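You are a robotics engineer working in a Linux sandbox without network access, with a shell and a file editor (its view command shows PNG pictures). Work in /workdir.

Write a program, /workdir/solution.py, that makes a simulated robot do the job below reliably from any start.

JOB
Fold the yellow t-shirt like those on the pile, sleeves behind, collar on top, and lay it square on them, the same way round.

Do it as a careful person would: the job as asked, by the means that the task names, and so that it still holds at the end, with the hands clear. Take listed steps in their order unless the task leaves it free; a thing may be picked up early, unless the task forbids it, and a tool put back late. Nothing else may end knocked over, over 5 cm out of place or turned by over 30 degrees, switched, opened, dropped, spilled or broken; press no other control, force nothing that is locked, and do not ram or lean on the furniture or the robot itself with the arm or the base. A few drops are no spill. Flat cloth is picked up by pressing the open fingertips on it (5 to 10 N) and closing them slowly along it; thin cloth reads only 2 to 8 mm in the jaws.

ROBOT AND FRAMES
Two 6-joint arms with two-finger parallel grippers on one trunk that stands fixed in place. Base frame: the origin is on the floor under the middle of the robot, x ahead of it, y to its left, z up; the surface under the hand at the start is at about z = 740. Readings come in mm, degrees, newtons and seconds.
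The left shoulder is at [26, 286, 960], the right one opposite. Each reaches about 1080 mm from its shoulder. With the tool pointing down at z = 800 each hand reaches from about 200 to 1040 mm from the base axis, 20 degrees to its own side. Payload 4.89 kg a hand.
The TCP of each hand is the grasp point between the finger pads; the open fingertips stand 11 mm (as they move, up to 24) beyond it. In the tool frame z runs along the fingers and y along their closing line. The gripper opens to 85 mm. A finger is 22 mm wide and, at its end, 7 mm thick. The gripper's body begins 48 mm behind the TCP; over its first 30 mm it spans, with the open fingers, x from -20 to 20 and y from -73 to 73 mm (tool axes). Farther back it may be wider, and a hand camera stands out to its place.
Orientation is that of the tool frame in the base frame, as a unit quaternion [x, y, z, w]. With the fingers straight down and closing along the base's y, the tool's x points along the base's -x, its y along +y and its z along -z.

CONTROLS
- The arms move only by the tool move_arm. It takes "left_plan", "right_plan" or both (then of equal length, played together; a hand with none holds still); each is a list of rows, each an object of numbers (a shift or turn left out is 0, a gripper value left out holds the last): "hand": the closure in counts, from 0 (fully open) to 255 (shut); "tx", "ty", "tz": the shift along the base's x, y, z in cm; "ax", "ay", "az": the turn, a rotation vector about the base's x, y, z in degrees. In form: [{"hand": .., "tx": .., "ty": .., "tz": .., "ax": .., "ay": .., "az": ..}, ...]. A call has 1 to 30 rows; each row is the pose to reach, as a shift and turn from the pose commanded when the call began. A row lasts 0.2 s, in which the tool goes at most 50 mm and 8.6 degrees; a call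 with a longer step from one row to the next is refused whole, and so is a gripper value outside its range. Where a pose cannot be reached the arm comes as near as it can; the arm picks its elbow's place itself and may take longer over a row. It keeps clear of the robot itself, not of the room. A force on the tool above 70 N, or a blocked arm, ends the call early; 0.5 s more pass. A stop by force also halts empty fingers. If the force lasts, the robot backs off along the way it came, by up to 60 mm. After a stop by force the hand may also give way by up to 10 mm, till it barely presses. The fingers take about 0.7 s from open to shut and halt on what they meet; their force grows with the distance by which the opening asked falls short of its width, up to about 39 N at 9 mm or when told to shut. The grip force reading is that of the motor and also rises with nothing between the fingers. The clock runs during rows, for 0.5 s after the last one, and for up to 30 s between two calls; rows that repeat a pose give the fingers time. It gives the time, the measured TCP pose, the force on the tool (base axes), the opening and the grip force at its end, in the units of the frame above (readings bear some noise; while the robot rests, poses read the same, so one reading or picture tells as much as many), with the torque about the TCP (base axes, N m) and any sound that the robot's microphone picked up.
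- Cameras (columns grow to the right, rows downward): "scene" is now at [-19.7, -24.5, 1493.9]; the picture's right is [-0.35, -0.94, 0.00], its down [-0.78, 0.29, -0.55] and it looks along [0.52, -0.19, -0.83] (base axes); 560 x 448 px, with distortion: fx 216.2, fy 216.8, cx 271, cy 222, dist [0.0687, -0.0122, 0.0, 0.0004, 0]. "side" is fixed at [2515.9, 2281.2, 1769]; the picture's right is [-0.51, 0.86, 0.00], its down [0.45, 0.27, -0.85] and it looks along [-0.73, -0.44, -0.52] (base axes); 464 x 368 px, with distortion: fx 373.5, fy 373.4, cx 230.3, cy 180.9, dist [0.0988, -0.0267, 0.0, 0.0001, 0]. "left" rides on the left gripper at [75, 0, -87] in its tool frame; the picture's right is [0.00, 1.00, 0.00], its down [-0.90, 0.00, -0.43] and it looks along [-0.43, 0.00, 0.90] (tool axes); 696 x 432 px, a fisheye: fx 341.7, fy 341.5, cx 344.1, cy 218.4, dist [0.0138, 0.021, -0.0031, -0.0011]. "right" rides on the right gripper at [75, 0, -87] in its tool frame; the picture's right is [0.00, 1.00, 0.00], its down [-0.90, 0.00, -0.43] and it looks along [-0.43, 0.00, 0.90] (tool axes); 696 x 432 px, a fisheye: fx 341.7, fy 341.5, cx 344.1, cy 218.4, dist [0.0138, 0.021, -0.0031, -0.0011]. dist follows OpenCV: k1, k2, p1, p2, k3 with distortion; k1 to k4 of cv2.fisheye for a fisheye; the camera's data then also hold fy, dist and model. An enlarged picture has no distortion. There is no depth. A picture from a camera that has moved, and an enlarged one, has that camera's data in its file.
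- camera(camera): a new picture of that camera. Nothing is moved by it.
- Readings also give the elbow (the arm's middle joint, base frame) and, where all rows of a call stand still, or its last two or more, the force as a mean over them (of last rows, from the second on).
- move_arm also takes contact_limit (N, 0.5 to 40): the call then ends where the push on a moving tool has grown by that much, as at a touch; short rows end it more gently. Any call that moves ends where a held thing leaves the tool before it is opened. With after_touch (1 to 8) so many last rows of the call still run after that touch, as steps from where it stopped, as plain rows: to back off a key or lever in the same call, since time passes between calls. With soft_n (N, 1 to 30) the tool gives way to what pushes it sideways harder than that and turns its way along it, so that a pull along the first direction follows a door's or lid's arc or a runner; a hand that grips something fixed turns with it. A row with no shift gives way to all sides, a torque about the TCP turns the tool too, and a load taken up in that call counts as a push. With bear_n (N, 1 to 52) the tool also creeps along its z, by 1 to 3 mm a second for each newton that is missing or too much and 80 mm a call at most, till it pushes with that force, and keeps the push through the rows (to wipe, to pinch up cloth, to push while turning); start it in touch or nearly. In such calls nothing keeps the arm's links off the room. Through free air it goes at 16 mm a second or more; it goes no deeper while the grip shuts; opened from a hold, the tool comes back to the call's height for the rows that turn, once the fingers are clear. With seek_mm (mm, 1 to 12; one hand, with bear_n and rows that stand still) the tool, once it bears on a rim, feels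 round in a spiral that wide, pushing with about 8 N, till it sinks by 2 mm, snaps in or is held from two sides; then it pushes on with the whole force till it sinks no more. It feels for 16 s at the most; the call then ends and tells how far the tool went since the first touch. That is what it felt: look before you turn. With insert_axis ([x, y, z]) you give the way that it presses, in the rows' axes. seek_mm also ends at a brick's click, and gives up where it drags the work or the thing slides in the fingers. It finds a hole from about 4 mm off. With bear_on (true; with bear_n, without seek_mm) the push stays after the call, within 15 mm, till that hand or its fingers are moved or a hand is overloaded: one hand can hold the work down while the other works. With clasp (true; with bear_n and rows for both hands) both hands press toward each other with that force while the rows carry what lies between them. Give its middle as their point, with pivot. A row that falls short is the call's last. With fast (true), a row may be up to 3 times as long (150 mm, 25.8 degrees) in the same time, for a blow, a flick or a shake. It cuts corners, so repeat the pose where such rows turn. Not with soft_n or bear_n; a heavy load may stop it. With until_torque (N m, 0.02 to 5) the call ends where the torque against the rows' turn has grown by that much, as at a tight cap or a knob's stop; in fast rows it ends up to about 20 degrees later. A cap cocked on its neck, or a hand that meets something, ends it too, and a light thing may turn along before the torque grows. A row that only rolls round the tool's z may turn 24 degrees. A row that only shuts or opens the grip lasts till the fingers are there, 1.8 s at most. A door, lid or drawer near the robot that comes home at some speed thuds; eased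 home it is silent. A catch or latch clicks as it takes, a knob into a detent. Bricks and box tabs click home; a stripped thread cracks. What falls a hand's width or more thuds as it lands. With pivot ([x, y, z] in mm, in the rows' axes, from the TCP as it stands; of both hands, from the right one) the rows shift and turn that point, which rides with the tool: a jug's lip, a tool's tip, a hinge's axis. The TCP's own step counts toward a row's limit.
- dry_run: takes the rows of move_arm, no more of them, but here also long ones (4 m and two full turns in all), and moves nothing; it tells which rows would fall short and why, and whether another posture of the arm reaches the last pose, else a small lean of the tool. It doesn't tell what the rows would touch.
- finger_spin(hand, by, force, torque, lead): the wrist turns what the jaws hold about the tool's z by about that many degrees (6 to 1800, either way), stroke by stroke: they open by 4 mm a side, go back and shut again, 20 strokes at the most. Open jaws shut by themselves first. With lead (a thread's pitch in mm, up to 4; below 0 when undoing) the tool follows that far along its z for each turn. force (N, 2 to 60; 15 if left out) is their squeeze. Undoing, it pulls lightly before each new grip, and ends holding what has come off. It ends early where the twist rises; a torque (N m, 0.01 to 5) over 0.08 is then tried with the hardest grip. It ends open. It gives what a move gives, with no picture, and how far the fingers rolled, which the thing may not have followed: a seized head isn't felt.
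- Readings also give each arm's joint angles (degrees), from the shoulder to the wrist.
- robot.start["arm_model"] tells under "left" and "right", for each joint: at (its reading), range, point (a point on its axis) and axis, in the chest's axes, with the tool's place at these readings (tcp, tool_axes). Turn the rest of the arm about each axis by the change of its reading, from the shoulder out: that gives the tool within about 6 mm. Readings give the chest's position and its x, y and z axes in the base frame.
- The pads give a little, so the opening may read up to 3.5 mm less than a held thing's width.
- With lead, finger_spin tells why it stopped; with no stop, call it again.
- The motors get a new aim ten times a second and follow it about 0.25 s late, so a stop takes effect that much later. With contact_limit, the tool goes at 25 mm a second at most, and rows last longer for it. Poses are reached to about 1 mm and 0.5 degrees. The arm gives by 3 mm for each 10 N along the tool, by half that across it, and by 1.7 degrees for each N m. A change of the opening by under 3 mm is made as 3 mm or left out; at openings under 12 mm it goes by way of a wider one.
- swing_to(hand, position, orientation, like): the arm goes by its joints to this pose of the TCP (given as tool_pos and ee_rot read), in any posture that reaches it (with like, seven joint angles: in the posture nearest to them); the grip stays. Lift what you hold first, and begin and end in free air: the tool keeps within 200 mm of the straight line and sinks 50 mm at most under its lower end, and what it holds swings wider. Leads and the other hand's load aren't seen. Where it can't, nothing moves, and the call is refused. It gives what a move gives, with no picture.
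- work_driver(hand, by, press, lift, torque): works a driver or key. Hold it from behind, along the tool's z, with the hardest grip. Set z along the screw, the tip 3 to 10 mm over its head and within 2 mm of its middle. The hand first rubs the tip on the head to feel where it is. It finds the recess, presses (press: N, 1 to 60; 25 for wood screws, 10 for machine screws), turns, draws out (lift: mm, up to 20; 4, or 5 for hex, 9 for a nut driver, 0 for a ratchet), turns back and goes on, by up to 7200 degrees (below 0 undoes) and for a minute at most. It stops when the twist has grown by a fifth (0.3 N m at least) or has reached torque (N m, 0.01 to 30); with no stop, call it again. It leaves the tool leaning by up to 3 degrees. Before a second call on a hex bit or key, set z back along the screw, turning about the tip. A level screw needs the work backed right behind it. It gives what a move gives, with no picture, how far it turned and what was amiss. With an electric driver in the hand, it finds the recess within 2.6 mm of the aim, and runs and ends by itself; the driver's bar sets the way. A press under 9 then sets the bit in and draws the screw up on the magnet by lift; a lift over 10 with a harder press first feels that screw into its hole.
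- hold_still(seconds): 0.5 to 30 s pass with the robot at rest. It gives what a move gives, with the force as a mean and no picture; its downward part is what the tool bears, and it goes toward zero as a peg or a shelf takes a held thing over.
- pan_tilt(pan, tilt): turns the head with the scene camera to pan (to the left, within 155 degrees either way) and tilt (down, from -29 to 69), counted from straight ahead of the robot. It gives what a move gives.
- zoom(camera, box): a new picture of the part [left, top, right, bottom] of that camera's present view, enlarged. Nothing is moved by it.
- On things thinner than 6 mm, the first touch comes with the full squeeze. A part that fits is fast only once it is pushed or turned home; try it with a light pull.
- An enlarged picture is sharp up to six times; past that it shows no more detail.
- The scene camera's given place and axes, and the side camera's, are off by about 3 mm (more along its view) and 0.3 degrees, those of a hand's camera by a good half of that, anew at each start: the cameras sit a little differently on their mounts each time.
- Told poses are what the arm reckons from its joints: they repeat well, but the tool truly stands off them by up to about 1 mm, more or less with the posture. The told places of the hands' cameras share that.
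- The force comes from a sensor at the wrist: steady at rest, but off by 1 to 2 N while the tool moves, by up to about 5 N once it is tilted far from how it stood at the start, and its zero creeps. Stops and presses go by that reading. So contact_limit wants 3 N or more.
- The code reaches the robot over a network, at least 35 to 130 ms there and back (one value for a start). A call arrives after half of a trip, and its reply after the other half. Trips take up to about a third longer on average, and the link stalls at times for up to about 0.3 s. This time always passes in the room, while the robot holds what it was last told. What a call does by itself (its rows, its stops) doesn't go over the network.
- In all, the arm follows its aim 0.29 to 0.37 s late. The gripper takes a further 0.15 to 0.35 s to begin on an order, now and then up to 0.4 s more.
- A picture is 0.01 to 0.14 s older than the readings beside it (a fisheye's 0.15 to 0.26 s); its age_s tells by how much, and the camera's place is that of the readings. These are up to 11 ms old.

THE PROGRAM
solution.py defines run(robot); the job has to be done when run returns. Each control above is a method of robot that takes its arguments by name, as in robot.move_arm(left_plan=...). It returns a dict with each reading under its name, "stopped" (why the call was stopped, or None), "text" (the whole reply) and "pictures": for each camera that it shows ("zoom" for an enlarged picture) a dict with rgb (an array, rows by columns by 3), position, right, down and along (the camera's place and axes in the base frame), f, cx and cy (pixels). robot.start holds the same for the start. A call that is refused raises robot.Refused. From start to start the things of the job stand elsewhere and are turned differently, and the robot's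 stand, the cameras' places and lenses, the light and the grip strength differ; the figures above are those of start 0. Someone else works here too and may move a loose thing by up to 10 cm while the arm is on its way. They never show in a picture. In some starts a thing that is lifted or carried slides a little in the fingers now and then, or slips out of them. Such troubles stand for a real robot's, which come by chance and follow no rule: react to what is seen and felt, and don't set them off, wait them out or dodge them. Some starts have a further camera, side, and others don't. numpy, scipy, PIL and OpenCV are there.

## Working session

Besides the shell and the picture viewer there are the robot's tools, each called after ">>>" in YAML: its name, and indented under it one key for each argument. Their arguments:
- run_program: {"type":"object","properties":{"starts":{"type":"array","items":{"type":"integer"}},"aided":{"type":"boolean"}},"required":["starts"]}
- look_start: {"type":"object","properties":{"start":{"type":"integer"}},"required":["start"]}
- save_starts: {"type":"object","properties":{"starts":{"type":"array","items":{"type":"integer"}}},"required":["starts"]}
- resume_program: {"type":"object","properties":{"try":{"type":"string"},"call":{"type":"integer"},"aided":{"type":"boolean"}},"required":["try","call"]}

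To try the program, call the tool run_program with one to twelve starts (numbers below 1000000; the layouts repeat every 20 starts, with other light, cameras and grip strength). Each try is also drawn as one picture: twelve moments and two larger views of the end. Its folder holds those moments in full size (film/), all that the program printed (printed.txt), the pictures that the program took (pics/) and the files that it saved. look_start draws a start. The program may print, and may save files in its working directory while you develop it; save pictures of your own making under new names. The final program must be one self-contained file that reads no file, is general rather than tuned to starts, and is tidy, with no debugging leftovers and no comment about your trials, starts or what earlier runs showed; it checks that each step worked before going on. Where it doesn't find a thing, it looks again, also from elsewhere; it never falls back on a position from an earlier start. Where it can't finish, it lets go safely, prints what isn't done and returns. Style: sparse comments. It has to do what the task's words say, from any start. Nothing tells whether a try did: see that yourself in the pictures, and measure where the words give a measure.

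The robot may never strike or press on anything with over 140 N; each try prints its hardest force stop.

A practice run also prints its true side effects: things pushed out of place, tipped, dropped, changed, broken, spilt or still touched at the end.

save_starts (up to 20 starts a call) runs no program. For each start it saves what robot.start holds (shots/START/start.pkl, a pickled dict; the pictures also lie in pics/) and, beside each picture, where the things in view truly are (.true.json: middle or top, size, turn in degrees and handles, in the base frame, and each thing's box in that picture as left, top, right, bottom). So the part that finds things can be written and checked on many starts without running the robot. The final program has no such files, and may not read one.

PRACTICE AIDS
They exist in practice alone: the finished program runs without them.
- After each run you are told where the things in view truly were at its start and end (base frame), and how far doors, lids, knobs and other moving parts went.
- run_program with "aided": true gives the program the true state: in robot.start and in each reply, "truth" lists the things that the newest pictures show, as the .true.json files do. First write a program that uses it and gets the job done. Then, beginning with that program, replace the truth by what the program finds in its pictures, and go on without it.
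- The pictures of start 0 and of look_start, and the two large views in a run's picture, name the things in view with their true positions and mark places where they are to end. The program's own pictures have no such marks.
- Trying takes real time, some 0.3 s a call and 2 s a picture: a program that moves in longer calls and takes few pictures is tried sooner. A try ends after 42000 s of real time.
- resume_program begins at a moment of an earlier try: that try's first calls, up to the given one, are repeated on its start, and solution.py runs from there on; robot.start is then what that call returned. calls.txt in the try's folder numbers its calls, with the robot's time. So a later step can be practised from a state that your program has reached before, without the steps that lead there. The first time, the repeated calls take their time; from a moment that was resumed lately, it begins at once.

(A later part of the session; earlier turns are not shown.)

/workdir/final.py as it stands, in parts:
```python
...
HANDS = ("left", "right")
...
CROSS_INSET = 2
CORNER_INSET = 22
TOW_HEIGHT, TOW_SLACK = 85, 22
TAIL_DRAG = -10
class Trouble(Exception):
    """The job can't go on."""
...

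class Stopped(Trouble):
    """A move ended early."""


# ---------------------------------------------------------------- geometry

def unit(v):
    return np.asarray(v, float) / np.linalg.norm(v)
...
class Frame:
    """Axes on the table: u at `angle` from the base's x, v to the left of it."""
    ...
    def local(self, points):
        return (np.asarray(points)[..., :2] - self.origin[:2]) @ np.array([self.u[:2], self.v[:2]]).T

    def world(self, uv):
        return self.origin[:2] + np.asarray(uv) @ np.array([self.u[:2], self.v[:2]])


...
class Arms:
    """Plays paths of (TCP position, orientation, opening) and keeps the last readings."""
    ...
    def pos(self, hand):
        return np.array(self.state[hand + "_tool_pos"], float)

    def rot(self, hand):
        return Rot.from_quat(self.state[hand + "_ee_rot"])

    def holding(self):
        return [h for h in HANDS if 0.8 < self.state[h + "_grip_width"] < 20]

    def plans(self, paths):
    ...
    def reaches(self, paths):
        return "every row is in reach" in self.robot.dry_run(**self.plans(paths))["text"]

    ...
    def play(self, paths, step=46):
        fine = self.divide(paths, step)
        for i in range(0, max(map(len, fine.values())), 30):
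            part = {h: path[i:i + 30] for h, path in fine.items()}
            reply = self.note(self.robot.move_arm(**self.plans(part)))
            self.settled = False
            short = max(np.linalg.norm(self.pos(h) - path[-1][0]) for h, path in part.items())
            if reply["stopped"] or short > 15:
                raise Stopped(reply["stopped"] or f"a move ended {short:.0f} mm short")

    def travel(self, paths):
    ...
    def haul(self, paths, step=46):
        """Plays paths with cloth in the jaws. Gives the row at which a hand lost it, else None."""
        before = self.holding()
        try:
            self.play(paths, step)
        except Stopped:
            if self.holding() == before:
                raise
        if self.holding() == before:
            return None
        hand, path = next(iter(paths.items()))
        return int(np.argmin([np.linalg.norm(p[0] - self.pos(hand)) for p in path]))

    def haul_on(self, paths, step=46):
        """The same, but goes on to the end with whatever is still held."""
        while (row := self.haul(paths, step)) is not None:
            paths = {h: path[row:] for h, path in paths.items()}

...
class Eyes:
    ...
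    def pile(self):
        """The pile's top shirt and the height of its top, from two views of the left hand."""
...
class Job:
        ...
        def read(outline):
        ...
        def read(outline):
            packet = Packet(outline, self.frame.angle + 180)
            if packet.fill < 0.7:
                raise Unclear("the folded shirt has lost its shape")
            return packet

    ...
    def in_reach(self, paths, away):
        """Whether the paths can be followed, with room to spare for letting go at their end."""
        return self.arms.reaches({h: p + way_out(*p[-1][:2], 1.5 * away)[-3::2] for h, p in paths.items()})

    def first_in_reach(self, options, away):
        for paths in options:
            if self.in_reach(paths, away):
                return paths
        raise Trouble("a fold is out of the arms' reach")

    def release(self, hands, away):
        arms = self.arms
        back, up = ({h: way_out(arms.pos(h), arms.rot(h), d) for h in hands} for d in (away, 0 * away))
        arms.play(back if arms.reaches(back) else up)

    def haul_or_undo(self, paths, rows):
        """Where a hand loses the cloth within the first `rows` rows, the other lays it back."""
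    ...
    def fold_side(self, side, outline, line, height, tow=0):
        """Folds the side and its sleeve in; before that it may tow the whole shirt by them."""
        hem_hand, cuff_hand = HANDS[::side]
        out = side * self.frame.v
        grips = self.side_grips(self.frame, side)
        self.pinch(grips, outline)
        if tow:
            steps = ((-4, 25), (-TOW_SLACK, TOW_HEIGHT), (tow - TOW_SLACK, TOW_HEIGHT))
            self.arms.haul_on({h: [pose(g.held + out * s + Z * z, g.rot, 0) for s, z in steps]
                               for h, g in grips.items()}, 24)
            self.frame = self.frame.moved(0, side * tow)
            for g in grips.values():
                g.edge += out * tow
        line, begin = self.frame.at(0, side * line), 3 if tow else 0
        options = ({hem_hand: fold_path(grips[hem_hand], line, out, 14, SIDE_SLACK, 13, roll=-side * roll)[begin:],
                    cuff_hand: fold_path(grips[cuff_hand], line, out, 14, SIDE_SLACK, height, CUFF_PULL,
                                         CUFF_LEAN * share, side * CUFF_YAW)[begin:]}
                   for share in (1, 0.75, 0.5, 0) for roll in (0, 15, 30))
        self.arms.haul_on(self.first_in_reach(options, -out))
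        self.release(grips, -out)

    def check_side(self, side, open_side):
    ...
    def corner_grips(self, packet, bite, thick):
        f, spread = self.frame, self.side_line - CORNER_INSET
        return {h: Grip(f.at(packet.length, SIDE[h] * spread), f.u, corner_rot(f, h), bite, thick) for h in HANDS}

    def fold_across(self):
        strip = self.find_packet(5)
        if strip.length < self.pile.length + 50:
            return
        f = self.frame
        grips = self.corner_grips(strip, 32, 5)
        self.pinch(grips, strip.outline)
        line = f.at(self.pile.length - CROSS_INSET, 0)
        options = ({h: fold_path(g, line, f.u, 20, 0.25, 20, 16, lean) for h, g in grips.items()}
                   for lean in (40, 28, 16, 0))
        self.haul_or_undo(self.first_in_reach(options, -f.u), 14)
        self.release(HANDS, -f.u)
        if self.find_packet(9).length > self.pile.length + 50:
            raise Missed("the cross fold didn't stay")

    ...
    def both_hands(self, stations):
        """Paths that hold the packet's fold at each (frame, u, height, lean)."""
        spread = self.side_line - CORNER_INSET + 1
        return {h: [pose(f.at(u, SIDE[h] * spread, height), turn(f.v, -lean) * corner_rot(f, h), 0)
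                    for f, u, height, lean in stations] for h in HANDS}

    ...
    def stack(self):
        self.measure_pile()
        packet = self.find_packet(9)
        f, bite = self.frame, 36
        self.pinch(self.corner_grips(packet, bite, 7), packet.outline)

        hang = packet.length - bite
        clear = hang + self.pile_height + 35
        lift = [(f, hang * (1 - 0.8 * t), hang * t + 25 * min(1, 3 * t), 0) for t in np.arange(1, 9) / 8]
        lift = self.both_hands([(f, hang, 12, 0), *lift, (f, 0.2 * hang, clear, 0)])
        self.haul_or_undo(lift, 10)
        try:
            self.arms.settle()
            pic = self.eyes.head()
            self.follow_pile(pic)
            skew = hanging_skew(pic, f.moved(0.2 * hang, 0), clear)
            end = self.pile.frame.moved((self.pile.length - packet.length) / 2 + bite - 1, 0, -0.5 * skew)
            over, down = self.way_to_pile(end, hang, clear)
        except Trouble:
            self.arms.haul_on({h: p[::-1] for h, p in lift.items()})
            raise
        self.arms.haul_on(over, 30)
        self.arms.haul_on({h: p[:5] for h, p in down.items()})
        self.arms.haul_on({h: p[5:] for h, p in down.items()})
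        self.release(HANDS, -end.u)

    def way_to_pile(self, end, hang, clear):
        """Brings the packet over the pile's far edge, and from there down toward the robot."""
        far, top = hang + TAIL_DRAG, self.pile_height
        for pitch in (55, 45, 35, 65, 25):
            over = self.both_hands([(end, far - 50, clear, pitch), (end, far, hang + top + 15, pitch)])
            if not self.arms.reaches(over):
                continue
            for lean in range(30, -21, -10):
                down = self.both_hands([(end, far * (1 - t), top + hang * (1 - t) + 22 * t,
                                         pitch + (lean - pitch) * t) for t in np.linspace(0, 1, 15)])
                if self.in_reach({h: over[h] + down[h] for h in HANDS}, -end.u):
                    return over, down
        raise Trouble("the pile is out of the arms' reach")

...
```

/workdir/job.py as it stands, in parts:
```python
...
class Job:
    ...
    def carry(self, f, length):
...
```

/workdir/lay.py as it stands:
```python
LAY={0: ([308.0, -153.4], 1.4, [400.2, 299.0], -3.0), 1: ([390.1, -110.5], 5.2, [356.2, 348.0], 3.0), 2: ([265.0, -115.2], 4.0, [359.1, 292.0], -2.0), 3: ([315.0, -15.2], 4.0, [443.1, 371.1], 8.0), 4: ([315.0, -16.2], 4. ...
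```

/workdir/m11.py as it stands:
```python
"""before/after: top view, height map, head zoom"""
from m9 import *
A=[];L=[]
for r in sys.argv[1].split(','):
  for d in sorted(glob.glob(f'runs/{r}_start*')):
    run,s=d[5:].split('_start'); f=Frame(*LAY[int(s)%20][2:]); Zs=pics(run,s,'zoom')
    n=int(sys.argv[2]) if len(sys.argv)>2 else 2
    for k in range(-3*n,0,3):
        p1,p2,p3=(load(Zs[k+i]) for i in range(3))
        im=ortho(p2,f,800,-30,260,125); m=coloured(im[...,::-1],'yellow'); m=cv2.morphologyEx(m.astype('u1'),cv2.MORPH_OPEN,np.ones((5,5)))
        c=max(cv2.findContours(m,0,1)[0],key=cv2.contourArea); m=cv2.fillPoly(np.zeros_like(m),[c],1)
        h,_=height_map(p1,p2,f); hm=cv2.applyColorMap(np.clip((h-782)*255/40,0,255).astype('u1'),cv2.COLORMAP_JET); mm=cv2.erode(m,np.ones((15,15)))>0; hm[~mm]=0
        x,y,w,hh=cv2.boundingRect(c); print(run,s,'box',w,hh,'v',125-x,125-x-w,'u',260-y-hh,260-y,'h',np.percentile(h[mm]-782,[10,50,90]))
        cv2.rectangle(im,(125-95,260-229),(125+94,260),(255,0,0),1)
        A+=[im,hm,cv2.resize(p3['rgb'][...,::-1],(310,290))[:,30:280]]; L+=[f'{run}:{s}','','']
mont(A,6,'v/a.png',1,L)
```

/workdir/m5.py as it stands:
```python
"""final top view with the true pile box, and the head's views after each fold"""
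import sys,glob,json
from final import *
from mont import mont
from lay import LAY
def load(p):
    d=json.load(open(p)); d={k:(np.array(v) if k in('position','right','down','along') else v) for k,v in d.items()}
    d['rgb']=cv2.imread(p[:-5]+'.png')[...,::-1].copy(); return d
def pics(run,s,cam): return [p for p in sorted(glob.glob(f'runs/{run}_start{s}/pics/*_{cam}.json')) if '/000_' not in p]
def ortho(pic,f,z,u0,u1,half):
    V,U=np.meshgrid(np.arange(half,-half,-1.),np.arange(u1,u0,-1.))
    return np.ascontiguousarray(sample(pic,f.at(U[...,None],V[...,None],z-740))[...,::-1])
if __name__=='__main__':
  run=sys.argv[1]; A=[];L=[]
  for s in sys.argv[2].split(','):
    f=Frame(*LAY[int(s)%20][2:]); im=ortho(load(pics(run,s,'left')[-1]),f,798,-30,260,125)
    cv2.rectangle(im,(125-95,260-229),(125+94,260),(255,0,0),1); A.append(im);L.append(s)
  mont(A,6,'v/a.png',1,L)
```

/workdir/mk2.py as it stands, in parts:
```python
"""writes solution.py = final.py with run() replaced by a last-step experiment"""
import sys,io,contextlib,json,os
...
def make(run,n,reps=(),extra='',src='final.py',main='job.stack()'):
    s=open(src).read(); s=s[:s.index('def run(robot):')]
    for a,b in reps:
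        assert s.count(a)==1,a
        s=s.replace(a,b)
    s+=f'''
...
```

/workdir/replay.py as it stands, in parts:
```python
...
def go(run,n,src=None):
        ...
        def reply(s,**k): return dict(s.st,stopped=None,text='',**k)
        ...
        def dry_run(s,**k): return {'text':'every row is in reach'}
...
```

```bash
cd /workdir && cp final.py final_032.py && python3 - <<'EOF'
s=open('final.py').read()
def rep(a,b):
    global s
    assert s.count(a)==1,a
    s=s.replace(a,b)
rep('''class Stopped(Trouble):
    """A move ended early."""
''','''class Stopped(Trouble):
    """A move ended early."""


class Short(Stopped):
    """An arm couldn't follow its path."""
''')
rep('''            short = max(np.linalg.norm(self.pos(h) - path[-1][0]) for h, path in part.items())
            if reply["stopped"] or short > 15:
                raise Stopped(reply["stopped"] or f"a move ended {short:.0f} mm short")
''','''            if reply["stopped"]:
                raise Stopped(reply["stopped"])
            short = max(np.linalg.norm(self.pos(h) - path[-1][0]) for h, path in part.items())
            if short > 15:
                raise Short(f"a move ended {short:.0f} mm short")

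    def row_reached(self, paths):
        return min(int(np.argmin([np.linalg.norm(p[0] - self.pos(h)) for p in path])) for h, path in paths.items())
''')
rep('''        if self.holding() == before:
            return None
        hand, path = next(iter(paths.items()))
        return int(np.argmin([np.linalg.norm(p[0] - self.pos(hand)) for p in path]))
''','''        return None if self.holding() == before else self.row_reached(paths)
''')
rep('''    def first_in_reach(self, options, away):
        for paths in options:
            if self.in_reach(paths, away):
                return paths
        raise Trouble("a fold is out of the arms' reach")

''','''    def carry(self, options, away, undo_rows=0):
        """Follows the first paths that are in reach, or from where they end short the next, and lets go."""
        row = 0
        for paths in options:
            rest = {h: p[row:] for h, p in paths.items()}
            if self.in_reach(rest, away):
                try:
                    self.haul_or_undo(rest, undo_rows - row)
                except Short:
                    row = self.arms.row_reached(paths)
                else:
                    return self.release(paths, away)
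        raise Trouble("a move with the cloth is out of the arms' reach")

''')
rep('''        self.arms.haul_on(self.first_in_reach(options, -out))
        self.release(grips, -out)
''','''        self.carry(options, -out)
''')
rep('''        self.arms.haul_on(self.first_in_reach(options, -out))
        self.release([hand], -out)
''','''        self.carry(options, -out)
''')
rep('''        self.haul_or_undo(self.first_in_reach(options, -f.u), 14)
        self.release(HANDS, -f.u)
''','''        self.carry(options, -f.u, 14)
''')
rep('''            over, down = self.way_to_pile(end, hang, clear)
''','''            over, ways_down = self.way_to_pile(end, hang, clear)
''')
rep('''        self.arms.haul_on({h: p[:5] for h, p in down.items()})
        self.arms.haul_on({h: p[5:] for h, p in down.items()})
        self.release(HANDS, -end.u)
''','''        self.carry(ways_down, -end.u)
''')
rep('''            if not self.arms.reaches(over):
                continue
            for lean in range(30, -21, -10):
                down = self.both_hands([(end, far * (1 - t), top + hang * (1 - t) + 22 * t,
                                         pitch + (lean - pitch) * t) for t in np.linspace(0, 1, 15)])
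                if self.in_reach({h: over[h] + down[h] for h in HANDS}, -end.u):
                    return over, down
''','''            ways_down = [self.both_hands([(end, far * (1 - t), top + hang * (1 - t) + 22 * t,
                                           pitch + (lean - pitch) * t) for t in np.linspace(0, 1, 15)])
                         for lean in range(30, -31, -10)]
            if self.arms.reaches(over) and any(self.in_reach({h: over[h] + down[h] for h in HANDS}, -end.u)
                                               for down in ways_down):
                return over, ways_down
''')
rep("self.frame, 36","self.frame, CORNER_BITE")
rep("self.corner_grips(strip, 32, 5)","self.corner_grips(strip, CORNER_BITE, 5)")
rep("CORNER_INSET = 22\n","CORNER_INSET, CORNER_BITE = 22, 32\n")
open('final.py','w').write(s)
EOF
cat > e5.py <<'EOF'
import mk2,sys
DRY=('''        return "every row is in reach" in self.robot.dry_run(**self.plans(paths))["text"]''','''        t="every row is in reach" in self.robot.dry_run(**self.plans(paths))["text"]; print(int(t),end=' ')
        return t''')
def sweep(steps):
    return ('''    steps = ((0, 1, 28), (0, 1, 28), (0.3, 3, 28), (0.65, 9, 28), (1, 22, 28), (1, 60, 45), (1, 100, 55))
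''',f'''    flat = away; steps = {steps}
''')
EOF
python3 -c "
from e5 import *
mk2.make('032',106,[DRY,sweep(((6,1,28),(12,1,28),(24,3,28),(36,6,28),(44,22,28),(44,60,45),(44,100,55))),('1.5 * away','1.0 * away')])"
```

```text
call 84
```

>>> resume_program:
  try: "032_start106"
  call: 84

```text
start 106: the program ran to its end; ended at 141 s after 53 calls; force stops 0; side effects: none; picture: runs/040_start106/film.png
truly, at the start (base frame, mm): yellow t-shirt middle [487.0, 15.0, 742.0], its own corners (two of the hem, then the upper outer ends) [[707.0, 196.0, 742.0], [729.0, -137.0, 742.0], [389.0, -245.0, 743.0], [356.0, 259.0, 743.0]], the middle of its top edge [285.0, 2.0, 742.0], 100% lying open; folded t-shirt middle [484.0, 438.0, 771.0], turned -94.0 degrees; folded t-shirt middle [494.0, 437.0, 750.0], turned -97.0 degrees; jam jar middle [543.0, -359.0, 773.0], turned -90.0 degrees; washing basket middle [790.0, 415.0, 777.0], turned -88.0 degrees; jam jar middle [464.0, -402.0, 773.0], turned -90.0 degrees; jar clip middle [388.0, -364.0, 760.0], turned -84.0 degrees; jam jar middle [543.0, -445.0, 773.0], turned -90.0 degrees; jam jar middle [464.0, -488.0, 773.0], turned -90.0 degrees; jar clip middle [388.0, -460.0, 760.0], turned -94.0 degrees; jar clip middle [309.0, -412.0, 760.0], turned -97.0 degrees
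truly, at the end (base frame, mm): yellow t-shirt middle [470.0, 439.0, 795.0], its own corners (two of the hem, then the upper outer ends) [[568.0, 466.0, 788.0], [554.0, 400.0, 788.0], [511.0, 499.0, 799.0], [500.0, 385.0, 795.0]], the middle of its top edge [584.0, 427.0, 783.0], 26% lying open; jam jar middle [543.0, -359.0, 773.0], turned -90.0 degrees; jam jar middle [543.0, -445.0, 773.0], turned -90.0 degrees; jam jar middle [464.0, -402.0, 773.0], turned -90.0 degrees; folded t-shirt middle [484.0, 438.0, 771.0], turned -94.0 degrees; folded t-shirt middle [494.0, 437.0, 750.0], turned -97.0 degrees; jam jar middle [464.0, -488.0, 773.0], turned -90.0 degrees; jam jar middle [543.0, -531.0, 773.0], turned -90.0 degrees; washing basket middle [790.0, 415.0, 777.0], turned -88.0 degrees; jar clip middle [388.0, -364.0, 760.0], turned -84.0 degrees; jar clip middle [388.0, -460.0, 760.0], turned -94.0 degrees; jar clip middle [309.0, -412.0, 760.0], turned -97.0 degrees; jar clip middle [388.0, -556.0, 760.0], turned -81.0 degrees; jar clip middle [309.0, -508.0, 760.0], turned -87.0 degrees
1 1 0 0 1 0 0 1 1 1 The shirt measures 225 x 174 mm, the pile 218 x 177 mm; edges within 5 mm, turned by 0 degrees.
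```

```bash
cd /workdir && python3 m11.py 037,039,040 1
```

```text
037 106 box 186 222 v 100 -86 u 4 226 h [19. 25. 28.]
039 106 box 180 219 v 93 -87 u 0 219 h [22. 29. 37.]
040 106 box 185 223 v 95 -90 u -4 219 h [19. 24. 30.]
```

View /workdir/v/a.png

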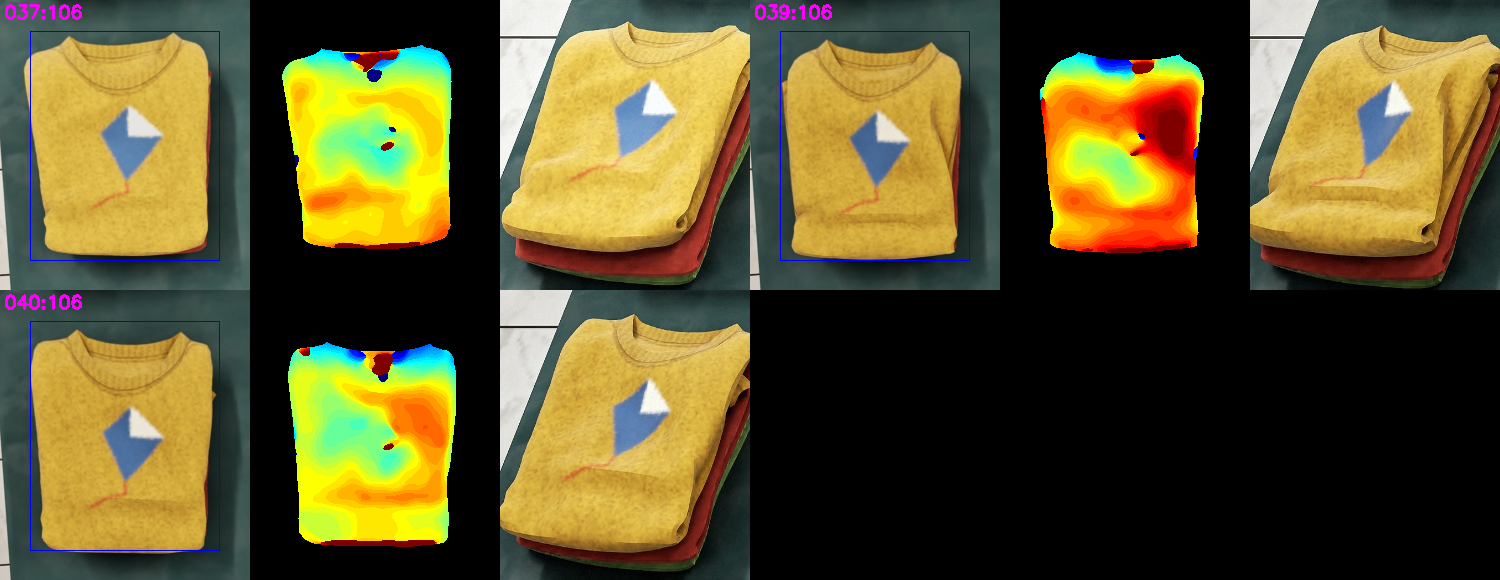

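```bash
cd /workdir && cat > mkinj.py <<'EOF'
"""solution.py = final.py + injected faults, chosen by layout"""
import sys
from lay import LAY
def make(table):
    s=open('final.py').read()
    s+=f'''
LAY={LAY!r}
TABLE_INJ={table!r}
S={{'phase':None,'inj':None}}
def _phase(name):
    old=getattr(Job,name)
    def new(self,*a):
        S['phase']=name; S['job']=self; S['haul']=0
        if S['inj'] is None and self.pile is not None:
            k=min(LAY,key=lambda k:np.linalg.norm(self.pile.frame.origin[:2]-LAY[k][2])+np.linalg.norm(S['o']-LAY[k][0])); S['inj']=TABLE_INJ.get(k,()); print('INJ',k,S['inj'])
        return old(self,*a)
    setattr(Job,name,new)
for n in('fold_first_side','fold_second_side','check_side','fold_across','stack'): _phase(n)
def due(kind):
    i=S['inj']
    return i and i[0]==kind and i[1]==S['phase']
_cal=Eyes.calibrate
def cal(self,shirt): S['o']=shirt.frame.origin[:2]; return _cal(self,shirt)
Eyes.calibrate=cal
_out=Eyes.outline
def out(self,colour,z):
    o=_out(self,colour,z)
    if colour=='yellow' and due('shirt'): o=o+S['inj'][2]; S['inj']=()
    return o
Eyes.outline=out
_mp=Job.measure_pile
def mp(self):
    _mp(self)
    if due('pile'):
        d=S['inj'][2]; S['inj']=(); p=self.pile; m=p.frame.local(p.outline); p.frame=Frame(p.frame.origin[:2]+d[:2],p.frame.angle+d[2]); p.outline=p.frame.world(m)
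Job.measure_pile=mp
_play=Arms.play
def play(self,paths,step=46):
    if sys._getframe(1).f_code.co_name=='haul' and due('slip'):
        S['haul']+=1
        _,_,nth,hands,row=S['inj']
        if S['haul']==nth:
            S['inj']=(); _play(self,{{h:p[:row] for h,p in paths.items()}},step)
            _play(self,{{h:[(self.pos(h)+self.rot(h).apply([0,0,-d]),self.rot(h),w) for d,w in((0,25),(0,25),(10,25),(25,25),(25,25),(25,0),(25,0),(25,0))] for h in hands}})
            print('slipped',self.holding()); raise Stopped('the held thing left the tool')
    return _play(self,paths,step)
Arms.play=play
import sys
'''
    open('solution.py','w').write(s)
if __name__=='__main__':
    make({3:('shirt','fold_first_side',(60,-50)),5:('shirt','fold_second_side',(-40,30)),7:('shirt','fold_across',(-50,10)),9:('shirt','stack',(20,-70)),
      14:('pile','stack',(-50,-60,8)),15:('slip','fold_first_side',1,['left'],6),16:('slip','fold_second_side',1,['left'],5),
      17:('slip','fold_across',1,['right'],7),19:('slip','stack',1,['left'],5),6:('slip','stack',2,['right'],1),2:('slip','stack',3,['left'],7),12:('slip','fold_across',1,['left'],16)})
EOF
python3 mkinj.py && python3 -m pyflakes final.py; python3 replay.py 032 106,109 final.py
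```

```text
106 {off: [2,2,1,1,-2,-3,-5,-5],pile: (-5,0,0.7,41),side: [78,80],pk: (224,169,0.93),skew: (-0.8),mid: [0,-2,-1],w: [164,174,179],v: (-96,88),u: (1,224)} 
109 {off: [2,-1,2,3,-5,0,-10,-1],pile: (-7,-2,1.2,42),side: [77,73],pk: (224,161,0.91),skew: (0.6),mid: [-1,1,5],w: [156,175,191],v: (-90,101),u: (2,226)} 
python3.13: No module named pyflakes
```

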